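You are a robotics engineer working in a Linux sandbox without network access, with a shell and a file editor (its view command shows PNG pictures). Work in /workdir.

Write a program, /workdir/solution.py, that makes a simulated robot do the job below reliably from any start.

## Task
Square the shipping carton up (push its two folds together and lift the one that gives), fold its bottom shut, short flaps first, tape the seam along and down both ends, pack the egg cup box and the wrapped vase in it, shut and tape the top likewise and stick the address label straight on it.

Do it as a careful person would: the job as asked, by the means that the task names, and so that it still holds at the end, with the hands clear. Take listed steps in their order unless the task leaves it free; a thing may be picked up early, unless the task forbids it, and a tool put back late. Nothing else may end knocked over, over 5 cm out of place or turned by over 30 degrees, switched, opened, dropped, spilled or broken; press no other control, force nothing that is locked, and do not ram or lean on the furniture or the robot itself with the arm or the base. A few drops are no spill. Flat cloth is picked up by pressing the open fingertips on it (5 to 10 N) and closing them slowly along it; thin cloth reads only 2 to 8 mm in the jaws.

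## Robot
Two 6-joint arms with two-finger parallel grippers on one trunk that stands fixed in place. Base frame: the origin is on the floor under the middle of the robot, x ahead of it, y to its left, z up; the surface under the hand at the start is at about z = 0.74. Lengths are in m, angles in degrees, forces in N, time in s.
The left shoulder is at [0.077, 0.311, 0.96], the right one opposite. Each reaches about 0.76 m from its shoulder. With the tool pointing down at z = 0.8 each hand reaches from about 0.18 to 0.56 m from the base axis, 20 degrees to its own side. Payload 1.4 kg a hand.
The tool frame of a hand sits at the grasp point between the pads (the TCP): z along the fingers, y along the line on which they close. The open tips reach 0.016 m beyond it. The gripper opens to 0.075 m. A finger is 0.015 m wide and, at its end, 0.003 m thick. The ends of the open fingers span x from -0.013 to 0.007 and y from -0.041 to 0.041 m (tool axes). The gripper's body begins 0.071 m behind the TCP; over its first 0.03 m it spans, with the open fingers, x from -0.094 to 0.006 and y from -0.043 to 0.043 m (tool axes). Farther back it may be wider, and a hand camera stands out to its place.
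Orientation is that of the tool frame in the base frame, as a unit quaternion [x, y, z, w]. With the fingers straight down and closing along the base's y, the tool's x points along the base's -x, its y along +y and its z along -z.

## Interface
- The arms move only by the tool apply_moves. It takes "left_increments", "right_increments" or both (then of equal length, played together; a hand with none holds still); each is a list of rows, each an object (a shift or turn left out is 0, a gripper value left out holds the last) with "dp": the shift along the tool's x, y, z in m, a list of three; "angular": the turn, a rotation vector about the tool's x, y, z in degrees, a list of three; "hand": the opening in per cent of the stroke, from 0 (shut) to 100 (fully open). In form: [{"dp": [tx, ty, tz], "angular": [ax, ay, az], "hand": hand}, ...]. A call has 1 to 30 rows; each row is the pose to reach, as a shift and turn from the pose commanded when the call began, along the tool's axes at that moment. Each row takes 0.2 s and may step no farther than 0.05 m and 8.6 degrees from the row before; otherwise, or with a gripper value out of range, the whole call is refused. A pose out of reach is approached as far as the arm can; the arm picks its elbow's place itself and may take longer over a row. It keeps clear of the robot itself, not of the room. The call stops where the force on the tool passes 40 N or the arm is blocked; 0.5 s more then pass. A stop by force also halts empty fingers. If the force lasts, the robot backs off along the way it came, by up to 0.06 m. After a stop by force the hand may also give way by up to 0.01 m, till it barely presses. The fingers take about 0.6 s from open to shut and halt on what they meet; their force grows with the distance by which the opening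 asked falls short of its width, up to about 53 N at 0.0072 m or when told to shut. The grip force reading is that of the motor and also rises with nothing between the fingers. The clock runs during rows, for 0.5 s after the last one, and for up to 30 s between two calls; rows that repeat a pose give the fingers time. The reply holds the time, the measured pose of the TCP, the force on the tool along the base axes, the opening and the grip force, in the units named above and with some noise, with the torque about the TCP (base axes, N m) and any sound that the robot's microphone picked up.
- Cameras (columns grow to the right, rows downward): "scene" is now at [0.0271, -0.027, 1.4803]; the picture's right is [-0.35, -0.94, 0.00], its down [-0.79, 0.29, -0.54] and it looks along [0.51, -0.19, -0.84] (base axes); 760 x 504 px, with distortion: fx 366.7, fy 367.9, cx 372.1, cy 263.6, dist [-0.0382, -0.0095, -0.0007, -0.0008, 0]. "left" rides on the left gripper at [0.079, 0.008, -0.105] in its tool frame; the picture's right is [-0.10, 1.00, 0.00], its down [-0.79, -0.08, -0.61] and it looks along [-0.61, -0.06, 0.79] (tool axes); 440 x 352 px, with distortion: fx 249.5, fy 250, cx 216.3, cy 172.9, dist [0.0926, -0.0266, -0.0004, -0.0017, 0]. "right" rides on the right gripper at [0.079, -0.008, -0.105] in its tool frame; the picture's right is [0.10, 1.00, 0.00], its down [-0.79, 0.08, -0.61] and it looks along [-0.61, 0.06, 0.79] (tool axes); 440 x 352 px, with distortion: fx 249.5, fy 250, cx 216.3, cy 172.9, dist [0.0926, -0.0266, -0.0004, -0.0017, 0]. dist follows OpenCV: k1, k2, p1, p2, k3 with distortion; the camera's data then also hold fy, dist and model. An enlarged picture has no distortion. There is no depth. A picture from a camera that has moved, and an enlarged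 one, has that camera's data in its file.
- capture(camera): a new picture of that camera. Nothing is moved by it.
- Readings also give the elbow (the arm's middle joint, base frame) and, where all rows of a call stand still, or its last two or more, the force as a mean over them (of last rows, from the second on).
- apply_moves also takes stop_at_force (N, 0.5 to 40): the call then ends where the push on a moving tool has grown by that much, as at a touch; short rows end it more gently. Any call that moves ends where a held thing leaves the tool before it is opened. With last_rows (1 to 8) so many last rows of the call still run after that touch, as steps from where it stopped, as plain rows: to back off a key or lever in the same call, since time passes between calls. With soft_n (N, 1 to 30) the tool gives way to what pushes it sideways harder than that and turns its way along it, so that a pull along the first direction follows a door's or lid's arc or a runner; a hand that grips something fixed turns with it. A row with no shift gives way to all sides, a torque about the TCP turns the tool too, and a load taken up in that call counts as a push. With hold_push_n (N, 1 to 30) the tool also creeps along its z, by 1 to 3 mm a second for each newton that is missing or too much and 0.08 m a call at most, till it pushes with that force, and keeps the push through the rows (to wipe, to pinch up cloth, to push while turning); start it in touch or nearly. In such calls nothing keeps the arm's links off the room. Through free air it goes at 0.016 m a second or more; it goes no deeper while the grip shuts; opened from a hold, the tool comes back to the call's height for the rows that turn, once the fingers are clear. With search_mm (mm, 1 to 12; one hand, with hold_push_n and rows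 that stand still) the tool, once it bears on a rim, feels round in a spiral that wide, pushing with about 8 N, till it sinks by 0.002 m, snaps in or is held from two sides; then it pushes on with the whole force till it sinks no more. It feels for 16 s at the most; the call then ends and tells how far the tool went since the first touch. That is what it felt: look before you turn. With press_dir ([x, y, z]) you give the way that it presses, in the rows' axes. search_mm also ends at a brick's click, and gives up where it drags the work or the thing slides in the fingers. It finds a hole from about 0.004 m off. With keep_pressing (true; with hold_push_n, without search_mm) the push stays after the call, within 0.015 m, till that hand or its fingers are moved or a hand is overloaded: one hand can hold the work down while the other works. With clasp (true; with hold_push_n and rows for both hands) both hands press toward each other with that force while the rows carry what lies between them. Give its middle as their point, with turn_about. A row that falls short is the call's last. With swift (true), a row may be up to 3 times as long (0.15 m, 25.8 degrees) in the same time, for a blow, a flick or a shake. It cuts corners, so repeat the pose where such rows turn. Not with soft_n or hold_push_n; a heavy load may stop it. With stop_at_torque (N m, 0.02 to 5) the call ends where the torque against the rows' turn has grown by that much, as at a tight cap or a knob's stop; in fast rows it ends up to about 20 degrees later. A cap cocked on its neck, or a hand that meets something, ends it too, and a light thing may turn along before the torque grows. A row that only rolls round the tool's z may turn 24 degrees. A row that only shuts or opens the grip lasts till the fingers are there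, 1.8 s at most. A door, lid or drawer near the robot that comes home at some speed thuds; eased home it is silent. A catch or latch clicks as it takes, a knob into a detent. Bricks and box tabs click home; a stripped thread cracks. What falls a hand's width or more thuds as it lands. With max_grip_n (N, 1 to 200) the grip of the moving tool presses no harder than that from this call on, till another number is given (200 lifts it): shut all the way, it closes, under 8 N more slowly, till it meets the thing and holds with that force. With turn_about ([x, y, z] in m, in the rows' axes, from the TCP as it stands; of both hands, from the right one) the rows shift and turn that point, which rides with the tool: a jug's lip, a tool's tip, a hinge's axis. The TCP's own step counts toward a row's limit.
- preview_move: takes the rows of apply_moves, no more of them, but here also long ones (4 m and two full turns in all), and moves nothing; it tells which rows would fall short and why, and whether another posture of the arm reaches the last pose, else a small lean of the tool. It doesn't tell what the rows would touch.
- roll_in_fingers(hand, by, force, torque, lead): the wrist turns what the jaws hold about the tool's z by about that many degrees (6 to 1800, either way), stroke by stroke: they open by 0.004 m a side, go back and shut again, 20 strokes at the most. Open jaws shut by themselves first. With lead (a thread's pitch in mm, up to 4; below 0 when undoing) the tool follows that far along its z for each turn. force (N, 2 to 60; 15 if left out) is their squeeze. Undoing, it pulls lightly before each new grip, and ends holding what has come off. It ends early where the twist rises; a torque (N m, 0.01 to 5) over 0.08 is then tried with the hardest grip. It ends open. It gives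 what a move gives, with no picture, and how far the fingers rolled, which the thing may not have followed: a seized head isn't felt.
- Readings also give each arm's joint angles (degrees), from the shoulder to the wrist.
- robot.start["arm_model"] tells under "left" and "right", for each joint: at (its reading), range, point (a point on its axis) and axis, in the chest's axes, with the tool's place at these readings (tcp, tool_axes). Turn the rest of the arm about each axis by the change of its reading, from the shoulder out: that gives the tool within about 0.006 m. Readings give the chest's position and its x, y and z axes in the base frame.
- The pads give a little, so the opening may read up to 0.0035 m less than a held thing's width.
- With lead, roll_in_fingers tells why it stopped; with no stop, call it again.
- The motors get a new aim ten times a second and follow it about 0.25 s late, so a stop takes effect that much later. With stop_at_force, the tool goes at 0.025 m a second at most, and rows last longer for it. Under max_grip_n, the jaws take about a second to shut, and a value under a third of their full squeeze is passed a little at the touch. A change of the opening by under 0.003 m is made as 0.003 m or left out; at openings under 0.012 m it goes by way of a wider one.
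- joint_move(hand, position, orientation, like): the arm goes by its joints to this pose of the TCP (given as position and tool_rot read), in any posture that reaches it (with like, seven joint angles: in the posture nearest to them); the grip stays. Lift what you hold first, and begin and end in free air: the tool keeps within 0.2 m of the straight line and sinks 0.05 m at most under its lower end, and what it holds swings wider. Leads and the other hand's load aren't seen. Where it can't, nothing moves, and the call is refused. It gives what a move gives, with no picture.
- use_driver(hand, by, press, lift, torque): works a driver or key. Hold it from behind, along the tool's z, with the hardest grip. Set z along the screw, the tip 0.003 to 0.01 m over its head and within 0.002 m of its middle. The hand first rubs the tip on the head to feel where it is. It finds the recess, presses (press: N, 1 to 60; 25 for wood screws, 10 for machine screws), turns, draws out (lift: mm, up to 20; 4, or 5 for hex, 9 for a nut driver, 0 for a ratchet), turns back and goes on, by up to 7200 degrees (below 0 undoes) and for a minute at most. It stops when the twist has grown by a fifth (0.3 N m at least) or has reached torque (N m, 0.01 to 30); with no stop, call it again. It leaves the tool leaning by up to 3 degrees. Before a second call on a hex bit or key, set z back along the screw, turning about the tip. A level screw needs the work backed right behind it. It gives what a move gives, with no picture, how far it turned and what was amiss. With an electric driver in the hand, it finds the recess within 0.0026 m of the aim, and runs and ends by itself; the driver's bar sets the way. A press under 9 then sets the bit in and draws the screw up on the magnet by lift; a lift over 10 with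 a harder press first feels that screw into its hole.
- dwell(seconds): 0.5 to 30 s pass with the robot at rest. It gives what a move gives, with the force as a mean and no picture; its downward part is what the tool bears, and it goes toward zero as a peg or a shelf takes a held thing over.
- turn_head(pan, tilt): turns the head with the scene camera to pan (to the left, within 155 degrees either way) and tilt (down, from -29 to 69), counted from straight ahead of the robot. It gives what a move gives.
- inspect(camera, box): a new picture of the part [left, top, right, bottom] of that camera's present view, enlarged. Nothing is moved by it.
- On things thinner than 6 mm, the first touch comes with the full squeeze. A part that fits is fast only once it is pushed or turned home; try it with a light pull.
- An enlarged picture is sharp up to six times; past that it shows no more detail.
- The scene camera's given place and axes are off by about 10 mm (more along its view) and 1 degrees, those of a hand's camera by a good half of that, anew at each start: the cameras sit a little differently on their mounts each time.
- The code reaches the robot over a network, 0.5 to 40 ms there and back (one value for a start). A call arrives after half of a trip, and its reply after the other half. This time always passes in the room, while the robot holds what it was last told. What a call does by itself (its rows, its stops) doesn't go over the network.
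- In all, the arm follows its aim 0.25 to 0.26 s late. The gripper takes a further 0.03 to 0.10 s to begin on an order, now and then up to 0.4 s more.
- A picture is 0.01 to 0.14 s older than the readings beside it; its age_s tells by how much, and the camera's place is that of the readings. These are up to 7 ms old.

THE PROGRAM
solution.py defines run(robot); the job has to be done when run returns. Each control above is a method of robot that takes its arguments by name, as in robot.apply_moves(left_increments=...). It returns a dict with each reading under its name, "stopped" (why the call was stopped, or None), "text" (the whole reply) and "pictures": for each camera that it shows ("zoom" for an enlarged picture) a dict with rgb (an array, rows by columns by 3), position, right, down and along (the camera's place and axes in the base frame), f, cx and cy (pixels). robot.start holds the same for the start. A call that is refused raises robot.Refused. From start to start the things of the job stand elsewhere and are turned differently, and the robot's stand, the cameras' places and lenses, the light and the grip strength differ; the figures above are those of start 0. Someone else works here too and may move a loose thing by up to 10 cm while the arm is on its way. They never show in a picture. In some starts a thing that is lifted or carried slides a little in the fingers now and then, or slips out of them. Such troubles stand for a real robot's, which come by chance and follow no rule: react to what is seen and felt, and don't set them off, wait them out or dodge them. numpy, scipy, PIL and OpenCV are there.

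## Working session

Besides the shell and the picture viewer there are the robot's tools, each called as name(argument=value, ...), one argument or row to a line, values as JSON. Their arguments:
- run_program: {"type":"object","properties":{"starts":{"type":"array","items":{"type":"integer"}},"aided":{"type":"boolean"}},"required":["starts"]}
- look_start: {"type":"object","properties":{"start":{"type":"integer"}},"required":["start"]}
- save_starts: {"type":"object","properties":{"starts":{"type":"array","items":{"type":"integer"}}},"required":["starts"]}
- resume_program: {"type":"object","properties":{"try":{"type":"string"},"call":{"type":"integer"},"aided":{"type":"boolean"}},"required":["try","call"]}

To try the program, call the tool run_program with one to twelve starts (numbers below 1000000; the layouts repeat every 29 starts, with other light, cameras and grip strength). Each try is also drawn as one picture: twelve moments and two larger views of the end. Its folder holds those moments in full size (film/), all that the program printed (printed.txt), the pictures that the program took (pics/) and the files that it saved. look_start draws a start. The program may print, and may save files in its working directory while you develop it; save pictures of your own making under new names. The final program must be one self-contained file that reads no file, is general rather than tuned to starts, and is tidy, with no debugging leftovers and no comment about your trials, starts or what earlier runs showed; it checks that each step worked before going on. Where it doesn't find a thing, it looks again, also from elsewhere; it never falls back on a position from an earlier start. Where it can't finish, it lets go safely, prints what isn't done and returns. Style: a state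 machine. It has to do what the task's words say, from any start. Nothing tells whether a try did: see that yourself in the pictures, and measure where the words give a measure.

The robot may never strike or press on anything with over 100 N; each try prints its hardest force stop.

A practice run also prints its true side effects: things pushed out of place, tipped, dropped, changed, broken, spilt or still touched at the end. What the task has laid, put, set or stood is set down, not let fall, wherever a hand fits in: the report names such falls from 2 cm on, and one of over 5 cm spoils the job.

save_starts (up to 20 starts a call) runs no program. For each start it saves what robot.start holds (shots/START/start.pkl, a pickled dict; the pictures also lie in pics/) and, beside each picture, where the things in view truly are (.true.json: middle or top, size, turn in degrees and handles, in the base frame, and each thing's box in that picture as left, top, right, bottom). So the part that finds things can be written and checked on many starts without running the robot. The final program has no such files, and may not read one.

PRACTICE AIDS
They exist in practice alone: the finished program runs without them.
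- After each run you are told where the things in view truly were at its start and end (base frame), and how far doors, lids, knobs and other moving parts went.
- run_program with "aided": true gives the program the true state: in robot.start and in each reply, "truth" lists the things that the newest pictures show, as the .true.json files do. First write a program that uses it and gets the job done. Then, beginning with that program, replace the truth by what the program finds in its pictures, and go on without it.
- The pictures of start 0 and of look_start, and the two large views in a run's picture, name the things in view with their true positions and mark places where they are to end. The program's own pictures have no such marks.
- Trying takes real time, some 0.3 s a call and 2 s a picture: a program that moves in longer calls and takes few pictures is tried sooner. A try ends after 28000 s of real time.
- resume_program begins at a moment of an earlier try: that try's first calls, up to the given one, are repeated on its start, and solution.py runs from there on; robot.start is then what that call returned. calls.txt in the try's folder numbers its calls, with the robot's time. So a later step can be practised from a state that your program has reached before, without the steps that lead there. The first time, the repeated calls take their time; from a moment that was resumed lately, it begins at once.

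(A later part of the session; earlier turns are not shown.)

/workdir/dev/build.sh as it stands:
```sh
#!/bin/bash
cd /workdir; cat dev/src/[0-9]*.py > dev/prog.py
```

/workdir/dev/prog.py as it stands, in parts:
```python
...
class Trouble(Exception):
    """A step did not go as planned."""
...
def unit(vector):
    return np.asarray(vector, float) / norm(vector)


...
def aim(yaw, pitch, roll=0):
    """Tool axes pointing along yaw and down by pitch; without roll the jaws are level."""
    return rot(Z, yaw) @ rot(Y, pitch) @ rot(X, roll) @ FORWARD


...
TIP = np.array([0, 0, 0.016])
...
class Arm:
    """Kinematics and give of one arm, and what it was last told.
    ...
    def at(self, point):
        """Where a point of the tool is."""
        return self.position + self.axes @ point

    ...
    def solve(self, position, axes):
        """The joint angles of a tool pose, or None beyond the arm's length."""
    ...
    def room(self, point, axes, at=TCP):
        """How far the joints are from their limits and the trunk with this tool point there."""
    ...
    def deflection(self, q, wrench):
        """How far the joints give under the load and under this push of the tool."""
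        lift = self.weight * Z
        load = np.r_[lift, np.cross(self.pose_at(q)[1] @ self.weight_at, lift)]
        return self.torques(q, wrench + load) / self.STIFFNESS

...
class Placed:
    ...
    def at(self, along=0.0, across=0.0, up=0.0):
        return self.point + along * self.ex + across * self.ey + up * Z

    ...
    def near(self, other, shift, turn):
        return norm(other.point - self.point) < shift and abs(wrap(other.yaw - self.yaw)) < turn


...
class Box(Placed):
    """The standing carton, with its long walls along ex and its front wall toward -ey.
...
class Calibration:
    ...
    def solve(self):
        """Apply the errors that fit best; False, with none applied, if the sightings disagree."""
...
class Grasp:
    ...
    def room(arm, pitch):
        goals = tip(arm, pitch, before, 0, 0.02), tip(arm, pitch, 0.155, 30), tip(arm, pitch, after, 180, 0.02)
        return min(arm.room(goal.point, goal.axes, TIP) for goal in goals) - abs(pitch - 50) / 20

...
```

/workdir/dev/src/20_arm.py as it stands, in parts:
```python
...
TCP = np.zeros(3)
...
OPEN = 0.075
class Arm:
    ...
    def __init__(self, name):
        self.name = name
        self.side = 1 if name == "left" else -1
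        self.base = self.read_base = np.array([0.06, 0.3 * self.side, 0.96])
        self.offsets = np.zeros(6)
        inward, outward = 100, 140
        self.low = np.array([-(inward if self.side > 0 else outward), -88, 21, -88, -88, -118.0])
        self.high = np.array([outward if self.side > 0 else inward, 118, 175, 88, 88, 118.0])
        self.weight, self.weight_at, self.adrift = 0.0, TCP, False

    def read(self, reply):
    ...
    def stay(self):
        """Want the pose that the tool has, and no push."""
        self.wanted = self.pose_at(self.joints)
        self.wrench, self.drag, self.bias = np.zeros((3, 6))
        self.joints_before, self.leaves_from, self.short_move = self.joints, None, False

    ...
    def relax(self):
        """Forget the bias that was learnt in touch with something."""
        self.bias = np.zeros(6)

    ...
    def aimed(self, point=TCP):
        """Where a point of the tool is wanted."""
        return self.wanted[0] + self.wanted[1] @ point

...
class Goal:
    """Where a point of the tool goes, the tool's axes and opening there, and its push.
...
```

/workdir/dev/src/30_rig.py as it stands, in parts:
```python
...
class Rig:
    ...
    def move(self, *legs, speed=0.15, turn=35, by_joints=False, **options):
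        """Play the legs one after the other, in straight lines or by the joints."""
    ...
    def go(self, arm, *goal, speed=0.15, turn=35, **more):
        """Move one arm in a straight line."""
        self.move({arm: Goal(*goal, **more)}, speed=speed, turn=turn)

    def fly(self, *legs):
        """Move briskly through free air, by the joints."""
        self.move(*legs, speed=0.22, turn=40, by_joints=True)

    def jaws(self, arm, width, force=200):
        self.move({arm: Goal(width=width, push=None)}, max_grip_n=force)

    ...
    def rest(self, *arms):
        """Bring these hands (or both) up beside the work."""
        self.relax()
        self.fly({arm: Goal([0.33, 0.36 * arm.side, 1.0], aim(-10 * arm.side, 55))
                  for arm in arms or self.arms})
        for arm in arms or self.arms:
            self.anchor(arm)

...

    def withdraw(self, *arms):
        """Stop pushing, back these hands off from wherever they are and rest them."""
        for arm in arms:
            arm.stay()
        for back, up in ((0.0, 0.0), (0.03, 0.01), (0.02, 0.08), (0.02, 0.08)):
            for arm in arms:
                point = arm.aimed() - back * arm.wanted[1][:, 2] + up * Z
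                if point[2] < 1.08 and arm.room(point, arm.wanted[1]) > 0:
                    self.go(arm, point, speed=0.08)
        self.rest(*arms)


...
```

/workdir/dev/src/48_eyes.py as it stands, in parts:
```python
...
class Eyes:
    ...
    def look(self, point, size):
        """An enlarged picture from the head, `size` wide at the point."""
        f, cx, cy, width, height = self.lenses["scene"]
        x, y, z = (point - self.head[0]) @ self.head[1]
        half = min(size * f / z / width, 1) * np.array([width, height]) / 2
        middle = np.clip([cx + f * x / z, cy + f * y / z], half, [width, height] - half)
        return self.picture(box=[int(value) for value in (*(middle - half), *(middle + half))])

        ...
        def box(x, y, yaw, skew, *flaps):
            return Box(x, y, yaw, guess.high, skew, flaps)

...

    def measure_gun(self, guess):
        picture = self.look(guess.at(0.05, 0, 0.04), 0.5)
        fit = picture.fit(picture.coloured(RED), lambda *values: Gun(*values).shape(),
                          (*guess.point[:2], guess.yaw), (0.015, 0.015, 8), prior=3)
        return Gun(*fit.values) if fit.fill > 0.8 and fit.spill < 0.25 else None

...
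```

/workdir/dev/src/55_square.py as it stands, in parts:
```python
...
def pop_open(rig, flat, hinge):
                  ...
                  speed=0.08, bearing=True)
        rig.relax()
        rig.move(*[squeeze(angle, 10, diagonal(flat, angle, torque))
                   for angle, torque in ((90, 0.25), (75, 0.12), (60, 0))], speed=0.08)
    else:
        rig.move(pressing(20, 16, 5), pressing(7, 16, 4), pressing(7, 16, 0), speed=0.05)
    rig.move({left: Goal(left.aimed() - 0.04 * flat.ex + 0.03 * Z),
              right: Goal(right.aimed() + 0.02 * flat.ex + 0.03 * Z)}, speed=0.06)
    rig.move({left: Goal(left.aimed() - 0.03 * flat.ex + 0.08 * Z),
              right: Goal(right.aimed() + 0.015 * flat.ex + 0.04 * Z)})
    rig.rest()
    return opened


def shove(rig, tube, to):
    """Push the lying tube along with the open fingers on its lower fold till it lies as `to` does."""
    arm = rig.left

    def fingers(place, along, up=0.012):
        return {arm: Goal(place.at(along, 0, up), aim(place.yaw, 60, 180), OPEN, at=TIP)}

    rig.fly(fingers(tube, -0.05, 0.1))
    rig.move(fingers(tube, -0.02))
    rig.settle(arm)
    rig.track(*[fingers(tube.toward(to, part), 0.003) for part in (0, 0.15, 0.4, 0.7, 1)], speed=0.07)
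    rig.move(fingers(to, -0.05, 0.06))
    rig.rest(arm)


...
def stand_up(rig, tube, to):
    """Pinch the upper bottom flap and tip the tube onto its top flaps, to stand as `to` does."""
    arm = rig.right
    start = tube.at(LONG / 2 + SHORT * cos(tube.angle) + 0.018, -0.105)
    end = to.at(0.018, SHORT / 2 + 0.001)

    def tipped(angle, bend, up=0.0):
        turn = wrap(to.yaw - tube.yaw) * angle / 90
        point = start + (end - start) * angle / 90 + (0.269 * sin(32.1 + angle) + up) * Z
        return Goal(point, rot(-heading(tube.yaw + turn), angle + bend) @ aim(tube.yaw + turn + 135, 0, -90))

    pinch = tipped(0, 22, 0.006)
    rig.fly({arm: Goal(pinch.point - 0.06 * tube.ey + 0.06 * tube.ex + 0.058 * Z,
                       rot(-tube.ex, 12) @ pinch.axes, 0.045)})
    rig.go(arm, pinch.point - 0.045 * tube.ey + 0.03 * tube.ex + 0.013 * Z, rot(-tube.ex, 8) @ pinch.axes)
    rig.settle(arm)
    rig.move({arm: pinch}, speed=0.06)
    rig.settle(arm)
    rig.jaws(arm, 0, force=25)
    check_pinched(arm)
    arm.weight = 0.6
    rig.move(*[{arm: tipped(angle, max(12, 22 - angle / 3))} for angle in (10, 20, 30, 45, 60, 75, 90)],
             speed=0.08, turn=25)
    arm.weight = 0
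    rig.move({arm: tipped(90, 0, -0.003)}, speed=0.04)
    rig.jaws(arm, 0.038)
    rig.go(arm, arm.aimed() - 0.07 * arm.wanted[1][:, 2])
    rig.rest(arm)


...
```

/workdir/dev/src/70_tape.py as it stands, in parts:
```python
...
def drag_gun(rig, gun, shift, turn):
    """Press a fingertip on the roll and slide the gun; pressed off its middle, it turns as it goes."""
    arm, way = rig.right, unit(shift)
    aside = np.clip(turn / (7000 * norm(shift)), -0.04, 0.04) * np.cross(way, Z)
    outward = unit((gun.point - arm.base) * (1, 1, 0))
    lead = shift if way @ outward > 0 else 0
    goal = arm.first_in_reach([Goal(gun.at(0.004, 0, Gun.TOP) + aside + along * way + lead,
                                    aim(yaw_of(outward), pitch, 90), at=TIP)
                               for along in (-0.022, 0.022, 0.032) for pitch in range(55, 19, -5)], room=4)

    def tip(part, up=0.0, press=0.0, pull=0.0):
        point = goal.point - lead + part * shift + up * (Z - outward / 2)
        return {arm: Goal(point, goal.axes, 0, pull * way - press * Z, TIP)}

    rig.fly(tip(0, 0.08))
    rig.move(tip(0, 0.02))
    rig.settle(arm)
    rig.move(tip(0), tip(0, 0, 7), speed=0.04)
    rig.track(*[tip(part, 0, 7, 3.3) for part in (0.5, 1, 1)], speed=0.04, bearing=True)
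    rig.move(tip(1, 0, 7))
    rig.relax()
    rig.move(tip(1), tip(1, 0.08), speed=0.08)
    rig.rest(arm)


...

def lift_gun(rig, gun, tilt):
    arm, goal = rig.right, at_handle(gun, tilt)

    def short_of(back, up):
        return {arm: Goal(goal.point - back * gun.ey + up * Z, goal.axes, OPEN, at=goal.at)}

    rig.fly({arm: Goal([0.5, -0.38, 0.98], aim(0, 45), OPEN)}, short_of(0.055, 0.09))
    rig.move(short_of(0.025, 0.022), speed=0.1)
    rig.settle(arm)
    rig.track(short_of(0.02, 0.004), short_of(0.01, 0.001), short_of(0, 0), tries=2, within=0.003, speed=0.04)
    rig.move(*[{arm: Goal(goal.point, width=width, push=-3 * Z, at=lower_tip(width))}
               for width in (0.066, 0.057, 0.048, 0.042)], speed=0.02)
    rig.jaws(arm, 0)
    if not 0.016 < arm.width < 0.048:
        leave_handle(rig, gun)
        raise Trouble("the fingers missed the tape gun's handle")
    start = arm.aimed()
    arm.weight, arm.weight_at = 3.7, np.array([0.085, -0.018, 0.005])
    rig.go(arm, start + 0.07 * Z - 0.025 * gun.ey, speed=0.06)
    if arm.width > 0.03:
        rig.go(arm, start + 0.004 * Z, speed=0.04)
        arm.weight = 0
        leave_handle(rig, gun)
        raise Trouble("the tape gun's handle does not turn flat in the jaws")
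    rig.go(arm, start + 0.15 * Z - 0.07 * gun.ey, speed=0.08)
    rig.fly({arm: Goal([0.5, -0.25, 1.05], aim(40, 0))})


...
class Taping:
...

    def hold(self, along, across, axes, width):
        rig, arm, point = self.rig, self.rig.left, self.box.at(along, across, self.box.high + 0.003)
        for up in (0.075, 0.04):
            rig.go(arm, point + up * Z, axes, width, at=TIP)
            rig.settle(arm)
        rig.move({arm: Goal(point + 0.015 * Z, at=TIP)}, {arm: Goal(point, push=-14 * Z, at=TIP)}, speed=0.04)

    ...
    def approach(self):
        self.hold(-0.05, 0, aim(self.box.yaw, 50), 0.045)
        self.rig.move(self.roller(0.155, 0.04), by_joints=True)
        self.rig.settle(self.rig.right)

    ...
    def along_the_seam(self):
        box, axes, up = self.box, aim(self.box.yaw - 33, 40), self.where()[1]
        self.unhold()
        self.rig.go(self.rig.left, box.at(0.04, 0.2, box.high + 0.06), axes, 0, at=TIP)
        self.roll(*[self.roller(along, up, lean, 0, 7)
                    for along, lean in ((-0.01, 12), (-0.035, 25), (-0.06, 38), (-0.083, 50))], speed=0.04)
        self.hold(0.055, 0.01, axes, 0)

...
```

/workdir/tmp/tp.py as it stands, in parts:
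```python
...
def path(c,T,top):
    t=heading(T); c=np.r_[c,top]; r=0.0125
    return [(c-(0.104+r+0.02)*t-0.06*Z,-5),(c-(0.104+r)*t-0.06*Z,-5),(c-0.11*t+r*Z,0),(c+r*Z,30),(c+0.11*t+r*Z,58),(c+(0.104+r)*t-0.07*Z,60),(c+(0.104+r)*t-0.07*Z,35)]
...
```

```bash
cd /workdir; cat > tmp/h1.py <<'E'
import sys; sys.path.insert(0,'/workdir/dev')
from prog import *
L=Arm('left')
for high in (0.179,0.11):
  for along,across,dy in ((-0.05,0,0),(0.055,0.01,-33),(0.055,0.01,-15)):
    s=''
    for pitch in range(40,76,5):
        r=[];d=[]
        for dx,dyy,dw in itertools.product((-.018,.018),(-.018,.018),(-5,5)):
            b=Box(0.435+dx,0.015+dyy,-32+dw,high)
            ax=aim(b.yaw+dy,pitch)
            for up in (0.003,0.045,0.078):
                r.append(L.room(b.at(along,across,high+up),ax,TIP))
            q=L.solve(b.at(along,across,high)-ax@TIP,ax)
            if q is not None: d.append(np.abs(L.deflection(q,np.r_[-14*Z,np.cross(ax@TIP,-14*Z)])).max())
        s+=f' {pitch}:{min(r):.0f}/{max(d or [0]):.1f}'
    print(high,along,dy,s)
E
python tmp/h1.py; cat dev/drytest.py | head -50; cat tmp/d1.py | head -60
```

```text
0.179 -0.05 0  40:28/13.5 45:27/12.0 50:28/10.5 55:24/8.9 60:25/7.2 65:25/5.5 70:15/4.3 75:5/4.3
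0.179 0.055 -33  40:37/12.2 45:30/10.9 50:16/9.6 55:-90/8.1 60:-90/6.6 65:-90/5.3 70:-90/5.1 75:-90/4.8
0.179 0.055 -15  40:32/13.4 45:32/12.0 50:29/10.5 55:12/8.9 60:-90/7.2 65:-90/5.5 70:-90/5.1 75:-90/4.8
0.11 -0.05 0  40:24/13.5 45:23/12.0 50:23/10.5 55:24/8.9 60:25/7.2 65:26/5.5 70:26/4.3 75:24/4.3
0.11 0.055 -33  40:37/12.2 45:36/10.9 50:35/9.6 55:27/8.1 60:12/6.6 65:-90/5.3 70:-90/5.3 75:-90/5.1
0.11 0.055 -15  40:32/13.4 45:32/12.0 50:32/10.5 55:32/8.9 60:22/7.2 65:-3/5.5 70:-90/5.3 75:-90/5.1
"run the skills against an ideal robot, print least joint room per source line"
import sys,traceback,collections; sys.path.insert(0,'/workdir/dev')
import prog
from prog import *
class Fake(Rig):
    def __init__(s):
        s.left,s.right=s.arms=Arm('left'),Arm('right'); s.sounds='snap'; s.rooms=collections.OrderedDict()
        for a in s.arms: a.joints=a.solve(np.array([0.33,0.36*a.side,1.0]),aim(-10*a.side,55)); a.reading=(None,a.joints); a.sent=a.joints; a.stay(); a.position,a.axes=a.wanted; a.width=0.004; a.lo,a.hi=a.low,a.high
    def call(s,*a,**k): return {}
    def heard(s,x): return True
    def _send(s,commands,options):
        f=[f for f in traceback.extract_stack() if f.filename.endswith('prog.py') and f.lineno>Path.row.__code__.co_firstlineno+20]
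        for a,rows in commands.items():
            for q,w in rows:
                m=np.r_[q-a.lo,a.hi-q,q[2]-26,max(69+a.side*q[0],35-q[1])]
                if f:
                    k=(f[-1].name,f[-1].lineno,a.name[0]); s.rooms[k]=min(s.rooms.get(k,(99,'')),(round(m.min()),'0- 1- 2- 3- 4- 5- 0+ 1+ 2+ 3+ 4+ 5+ E B'.split()[m.argmin()]))
            a.sent=rows[-1][0]; a.position,a.axes=a.wanted; a.joints=a.solve(*a.wanted)
    def report(s,below=8):
        print('  ',[(k,v) for k,v in s.rooms.items() if v[0]<below]); s.rooms.clear()
def least(f,*a,width=0.004):
    r=Fake(); r.left.width=r.right.width=width
    for arm in r.arms: arm.low=arm.low-30; arm.high=arm.high+30
    try: f(r,*a)
    except Trouble as e: return (-99,'')
    k=min(r.rooms,key=r.rooms.get); return r.rooms[k]+(k[1],k[2])
def t(f,*a,width=0.004):
    r=Fake(); r.left.width=r.right.width=width
    try: f(r,*a)
    except Trouble as e: print('TROUBLE',e,[x.lineno for x in traceback.extract_tb(e.__traceback__)][1:3])
    print(f.__name__,end=''); r.report()
import sys; sys.path.insert(0,'/workdir/dev')
from drytest import *
for y in(0.25,0.285): t(pop_open,Tube(0.425,y,-90),0.009)
for y in(0.125,0.14): t(set_square,Tube(0.42,y,-90,40),1)
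t(shove,Tube(0.42,0.26,-90,40),Tube(0.42,0.125,-90))
for high in(0.179,0.11):
    print(high)
    t(fold_short_flaps,Box(0.42,0.01,-90,high),1)
    t(swivel,Box(0.42,0.01,-90,high),Placed(0.435,0.015,-32))
    t(fold_long_flaps,Box(0.435,0.015,-32,high),1)
    def tape(r,box,held):
        r.fly({r.right:Goal([0.5,-0.25,1.05],aim(40,0))}); T=Taping(r,box,held); T.approach(); w=T.where
        T.where=lambda:(w()[0]-0.01*(w()[1]>0.01 and w()[0]>0.11),w()[1]-0.01*(w()[0]<-0.112))
        T.up_the_end(); T.along_the_seam(); T.down_the_end(); T.cut()
    for out in(0.095,0.12): t(tape,Box(0.435,0.015,-32,high),HeldGun(out))
t(swing,Box(0.435,0.015,-32,0.179),Placed(0.43,0.14,20),3)
t(turn_over,Box(0.43,0.14,20,0.179))
for side in(1,-1): t(lay_in,Grasp(VASE,15,0,0.015),Box(0.41,0.15,17,0.11),side,width=0.046)
t(swivel,Box(0.41,0.15,17,0.11),Placed(0.42,0.01,-90))
t(swing,Box(0.435,0.015,-32,0.11),Placed(0.45,0.02,22),3)
for l in((0.32,-0.35,14),(0.514,-0.329,-7),(0.35,-0.25,-32),(0.44,-0.28,32),(0.35,-0.27,-25),(0.49,-0.21,6)): t(peel_label,Label(*l))
for r in(90,-90): t(lay_label,Label(0.457,0.0,22,0.111),r)
```

```bash
cd /workdir; python - <<'E'
import re
def sub(f,a,b,n=1):
    p='dev/src/'+f; s=open(p).read(); assert s.count(a)>=1,(f,a); 
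    if n==1: assert s.count(a)==1,(f,a,s.count(a))
    open(p,'w').write(s.replace(a,b))
# arm: its resting place
sub('20_arm.py',"""        self.weight, self.weight_at, self.adrift = 0.0, TCP, False
""","""        self.adrift = False
        self.carry()

    def carry(self, weight=0.0, at=TCP, rests=None):
        \"\"\"Note the weight that the hand carries, and where it rests with it.\"\"\"
        self.weight, self.weight_at = weight, at
        self.rests = rests or Goal([0.33, 0.36 * self.side, 1.0], aim(-10 * self.side, 55))
""")
sub('30_rig.py',"""        self.fly({arm: Goal([0.33, 0.36 * arm.side, 1.0], aim(-10 * arm.side, 55))
                  for arm in arms or self.arms})
""","""        self.fly({arm: arm.rests for arm in arms or self.arms})
""")
sub('30_rig.py',"""    def withdraw(self, *arms):
        \"\"\"Stop pushing, back these hands off from wherever they are and rest them.\"\"\"
        for arm in arms:
            arm.stay()
        for back, up in ((0.0, 0.0), (0.03, 0.01), (0.02, 0.08), (0.02, 0.08)):
            for arm in arms:
                point = arm.aimed() - back * arm.wanted[1][:, 2] + up * Z
                if point[2] < 1.08 and arm.room(point, arm.wanted[1]) > 0:
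                    self.go(arm, point, speed=0.08)
        self.rest(*arms)
""","""    def ease(self):
        \"\"\"Stop pushing where the hands are, and note what is no longer between the fingers.\"\"\"
        for arm in self.arms:
            arm.stay()
            if arm.width < 0.012:
                arm.carry()
        self.move({arm: Goal() for arm in self.arms})

    def withdraw(self):
        \"\"\"Let go of what is not being carried, back the hands off and rest them.\"\"\"
        for arm in self.arms:
            if not arm.weight and arm.width > 0.0008:
                self.jaws(arm, min(arm.width + 0.015, OPEN))
        for back, up in ((0.02, 0.02), (0.02, 0.07), (0.01, 0.08)):
            for arm in self.arms:
                point = arm.aimed() - back * (not arm.weight) * arm.wanted[1][:, 2] + up * Z
                if point[2] < 1.1 and arm.room(point, arm.wanted[1]) > 0:
                    self.go(arm, point, speed=0.08)
        self.rest()
""")
# gun
sub('70_tape.py',"""    arm, way = rig.right, unit(shift)
""","""    arm, way = rig.right, unit(shift)
    shift = shift + 0.01 * way
""")
sub('70_tape.py',"""def lift_gun(rig, gun, tilt):
""","""def lift_gun(rig, eyes, gun, tilt):
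""")
sub('70_tape.py',"""short_of(0.055, 0.09))
    rig.move(short_of(0.025, 0.022), speed=0.1)
""","""short_of(0.055, 0.09))
    seen = eyes.measure_gun(gun, eyes.picture(arm))
    if not seen or not seen.near(gun, 0.025, 10):
        raise Trouble("the tape gun is no longer there")
    rig.move(short_of(0.025, 0.022), speed=0.1)
""")
sub('70_tape.py',"""    arm.weight, arm.weight_at = 3.7, np.array([0.085, -0.018, 0.005])
""","""    arm.carry(3.7, np.array([0.085, -0.018, 0.005]), Goal([0.5, -0.25, 1.05], aim(40, 0)))
""")
sub('70_tape.py',"""        arm.weight = 0
        leave_handle""","""        arm.carry()
        leave_handle""")
sub('70_tape.py',"""    rig.fly({arm: Goal([0.5, -0.25, 1.05], aim(40, 0))})
""","""    rig.rest(arm)
""")
sub('70_tape.py',"""    arm.weight = 0
    arm.relax()""","""    arm.carry()
    arm.relax()""")
sub('48_eyes.py',"""    def measure_gun(self, guess):
        picture = self.look(guess.at(0.05, 0, 0.04), 0.5)
""","""    def measure_gun(self, guess, picture=None):
        picture = picture or self.look(guess.at(0.05, 0, 0.04), 0.5)
""")
sub('70_tape.py',"""    def hold(self, along, across, axes, width):""","""    def hold(self, along, across, axes, width, force):""")
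sub('70_tape.py',"push=-14 * Z","push=-force * Z")
sub('70_tape.py',"self.hold(-0.05, 0, aim(self.box.yaw, 50), 0.045)","self.hold(-0.05, 0, aim(self.box.yaw, 56), 0.045, 14)")
sub('70_tape.py',"aim(self.box.yaw - 33, 40)","aim(self.box.yaw - 33, 50)")
sub('70_tape.py',"self.hold(0.055, 0.01, axes, 0)","self.hold(0.055, 0.01, axes, 0, 12)")
sub('55_square.py',"rig.move({left: Goal(left.aimed() - 0.03 * flat.ex + 0.08 * Z),","rig.move({left: Goal(left.aimed() + 0.08 * Z, rot(flat.ey, 15) @ left.wanted[1]),")
E
sed -n 1,164p dev/src/40_vision.py
```

```text
# -------------------------------------------------------------------------------------- vision

Colour = collections.namedtuple("Colour", "hue hue_range saturation value")
BROWN = Colour(34, 13, 0.25, 0.1)
PINK = Colour(352, 14, 0.2, 0.5)
MINT = Colour(112, 42, 0.055, 0.6)
RED = Colour(0, 16, 0.4, 0.3)

Fit = collections.namedtuple("Fit", "values fill spill")
Blob = collections.namedtuple("Blob", "centre yaw length width")


def ramp(values):
    return np.clip(values, -1, 1).astype(np.float32)


def disc(radius):
    return cv2.getStructuringElement(cv2.MORPH_ELLIPSE, (2 * int(radius) + 1,) * 2)


def table_grey(rgb):
    """The colour of the bare table in a picture that mostly shows it."""
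    pixels = cv2.blur(rgb, (5, 5)).reshape(-1, 3).astype(float)
    high, low = pixels.max(1), pixels.min(1)
    return np.median(pixels[(high - low < 0.2 * high) & (high > 75) & (high < 215)], axis=0)


class Picture:
    """An undistorted picture with the place of its camera, in colours relative to the table's."""

    def __init__(self, shot, grey, arm=None):
        self.shape, self.arm, self.reading = shot["rgb"].shape[:2], arm, arm and arm.reading
        self.lens = np.array([[shot["f"], 0, shot["cx"]], [0, shot["f"], shot["cy"]], [0, 0, 1]])
        self.given = shot["position"], np.column_stack([shot[name] for name in ("right", "down", "along")])
        self.place(np.zeros(6))
        smooth = cv2.GaussianBlur((shot["rgb"] / grey).astype(np.float32), (0, 0), 0.9)
        self.hue, self.saturation, self.value = cv2.split(cv2.cvtColor(smooth, cv2.COLOR_RGB2HSV))
        self.hidden = np.zeros(self.shape, bool)
        if arm:
            self.hidden = cv2.dilate(((self.black() > 0) & (self.value < 0.45)).astype(np.uint8), disc(2)) > 0

    def place(self, mount):
        """Correct the camera's given pose by its arm's errors and by a shift and turn on its mount."""
        position, axes = self.given
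        if self.arm:
            true_position, true_axes = self.arm.true_pose(self.reading)
            turn = true_axes @ self.arm.read_pose(self.reading[1])[1].T
            position, axes = true_position + turn @ (position - self.reading[0]), turn @ axes
        self.position = position + axes @ mount[:3]
        self.matrix = self.lens @ (axes @ turned(mount[3:])).T

    def project(self, points):
        pixels = (np.asarray(points) - self.position) @ self.matrix.T
        return pixels[..., :2] / np.maximum(pixels[..., 2:], 0.02)

    def on_plane(self, pixels, z):
        rays = np.insert(np.asarray(pixels, float), 2, 1, axis=-1) @ np.linalg.inv(self.matrix).T
        return self.position + rays * (z - self.position[2]) / np.minimum(rays[..., 2:], -1e-3)

    def scale(self, point):
        """Pixels per metre at this point."""
        return self.lens[0, 0] / max((point - self.position) @ self.matrix[2], 0.02)

    def sample(self, image, points):
        pixels = self.project(points).astype(np.float32).reshape(1, -1, 2)
        values = cv2.remap(image, pixels, None, cv2.INTER_LINEAR)
        return values.reshape(np.shape(points)[:-1])

    def outline(self, parts):
        """The mask of a shape made of convex parts, each given by its corners."""
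        mask = np.zeros(self.shape, np.uint8)
        for part in parts:
            corners = np.clip(self.project(part) * 16, -2e5, 2e5).round().astype(np.int32)
            cv2.fillConvexPoly(mask, cv2.convexHull(corners), 1, shift=4)
        return mask

    def hide(self, links):
        """Mark what these rods (end, end, radius) stand before."""
        mask = np.zeros(self.shape, np.uint8)
        for start, end, radius in links:
            for point in np.linspace(start, end, 12):
                if (point - self.position) @ self.matrix[2] > 0.1:
                    cv2.circle(mask, self.project(point).astype(int), int(radius * self.scale(point)), 1, -1)
        self.hidden |= mask > 0

    def borrow(self, matrix, mask):
        """A mask from another picture taken at the same place, as it lies in this one."""
        mapping = self.matrix @ np.linalg.inv(matrix)
        return cv2.warpPerspective(mask.astype(np.uint8), mapping, self.shape[::-1]) > 0

    def coloured(self, colour):
        """From 1 where the colour surely is to -1 where it surely is not; 0 where unseen."""
        off = np.abs(wrap(self.hue - colour.hue))
        score = ramp(np.minimum.reduce([3 - 3 * off / colour.hue_range,
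                                        2 * self.saturation / colour.saturation - 2,
                                        5 * self.value / colour.value - 5]))
        score[self.black() > 0] = -0.3
        score[self.hidden] = 0
        return score

    def black(self):
        return ramp(np.minimum((0.62 - self.value) / 0.1, (0.12 - self.saturation * self.value) / 0.04))

    def white(self):
        score = ramp(np.minimum((self.value - 1.24) / 0.1, (0.2 - self.saturation) / 0.08))
        score[self.hidden] = 0
        return score

    def blobs(self, mask, z):
        """The patches of a mask as rectangles on the level z."""
        outlines, _ = cv2.findContours(mask.astype(np.uint8), cv2.RETR_EXTERNAL, cv2.CHAIN_APPROX_NONE)
        for outline in (outline for outline in outlines if len(outline) > 20):
            points = self.on_plane(outline[:, 0], z)[:, :2].astype(np.float32)
            centre, sides, yaw = cv2.minAreaRect(points)
            yield Blob(at_height(centre, z), yaw + 90 * (sides[1] > sides[0]), max(sides), min(sides))

    def fit(self, score, shape, start, spread, prior=20):
        """The values for which shape(*values) best covers the score map.

        A value that is one spread from its start costs as much as `prior` square millimetres
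        of mismatch.  Also tells how well the shape is filled and how much colour lies round it.
        """
        start, spread = np.asarray(start, float), np.asarray(spread, float)
        scale = self.scale(np.vstack(shape(*start)).mean(0)) / 1000

        def cost(steps):
            covered = self.outline(shape(*(start + steps * spread)))
            return prior * steps @ steps - np.vdot(score, covered.astype(np.float32)) / scale ** 2

        steps = np.zeros(len(start))
        for size in (1.0, -0.4, 0.15):
            simplex = steps + size * np.vstack([np.zeros(len(start)), np.eye(len(start))])
            steps = minimize(cost, steps, method="Nelder-Mead", options={
                "initial_simplex": simplex, "xatol": 0.02, "fatol": 3, "maxfev": 70 * len(start)}).x
        values = start + steps * spread
        inside = self.outline(shape(*values))
        around = cv2.dilate(inside, disc(12 * scale + 2)) > cv2.dilate(inside, disc(3 * scale + 1))
        seen = score != 0
        return Fit(values, *((score[part] > 0).sum() / max((seen & part).sum(), 0.3 * part.sum(), 1)
                             for part in (inside > 0, around)))


def finger_offset(picture, arm):
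    """By how many pixels the shut fingertips lie off their read place, or None if not seen."""
    def wedge(margin):
        return [[arm.at([x, y, z]) for z, xs, half in ((0.016 + margin, (-0.0035, 0.003), 0.003),
                                                       (-0.006, (-0.019, 0.004), 0.008))
                 for x in (xs[0] - margin, xs[1] + margin) for y in (-half - margin, half + margin)]]

    finger, surround = picture.outline(wedge(0)), picture.outline(wedge(0.005))
    behind = picture.outline([[arm.at([x, y, z]) for x in (-0.03, 0.012) for y in (-0.015, 0.015)
                               for z in (-0.006, -0.02)]])
    rim = surround * (1 - finger) * (1 - behind)
    left, top, width, height = cv2.boundingRect(surround)
    if not rim.any():
        return None
    pattern = (finger / finger.sum() - rim / rim.sum())[top:top + height, left:left + width]
    match = cv2.matchTemplate(picture.black(), pattern.astype(np.float32), cv2.TM_CCORR)
    near = cv2.circle(np.zeros(match.shape, np.uint8), (left, top),
                      int((0.02 if picture.arm else 0.05) * picture.scale(arm.at(TIP))), 1, -1)
    _, best, _, place = cv2.minMaxLoc(match, near)
    return np.subtract(place, (left, top)) if best > 1.3 else None
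```

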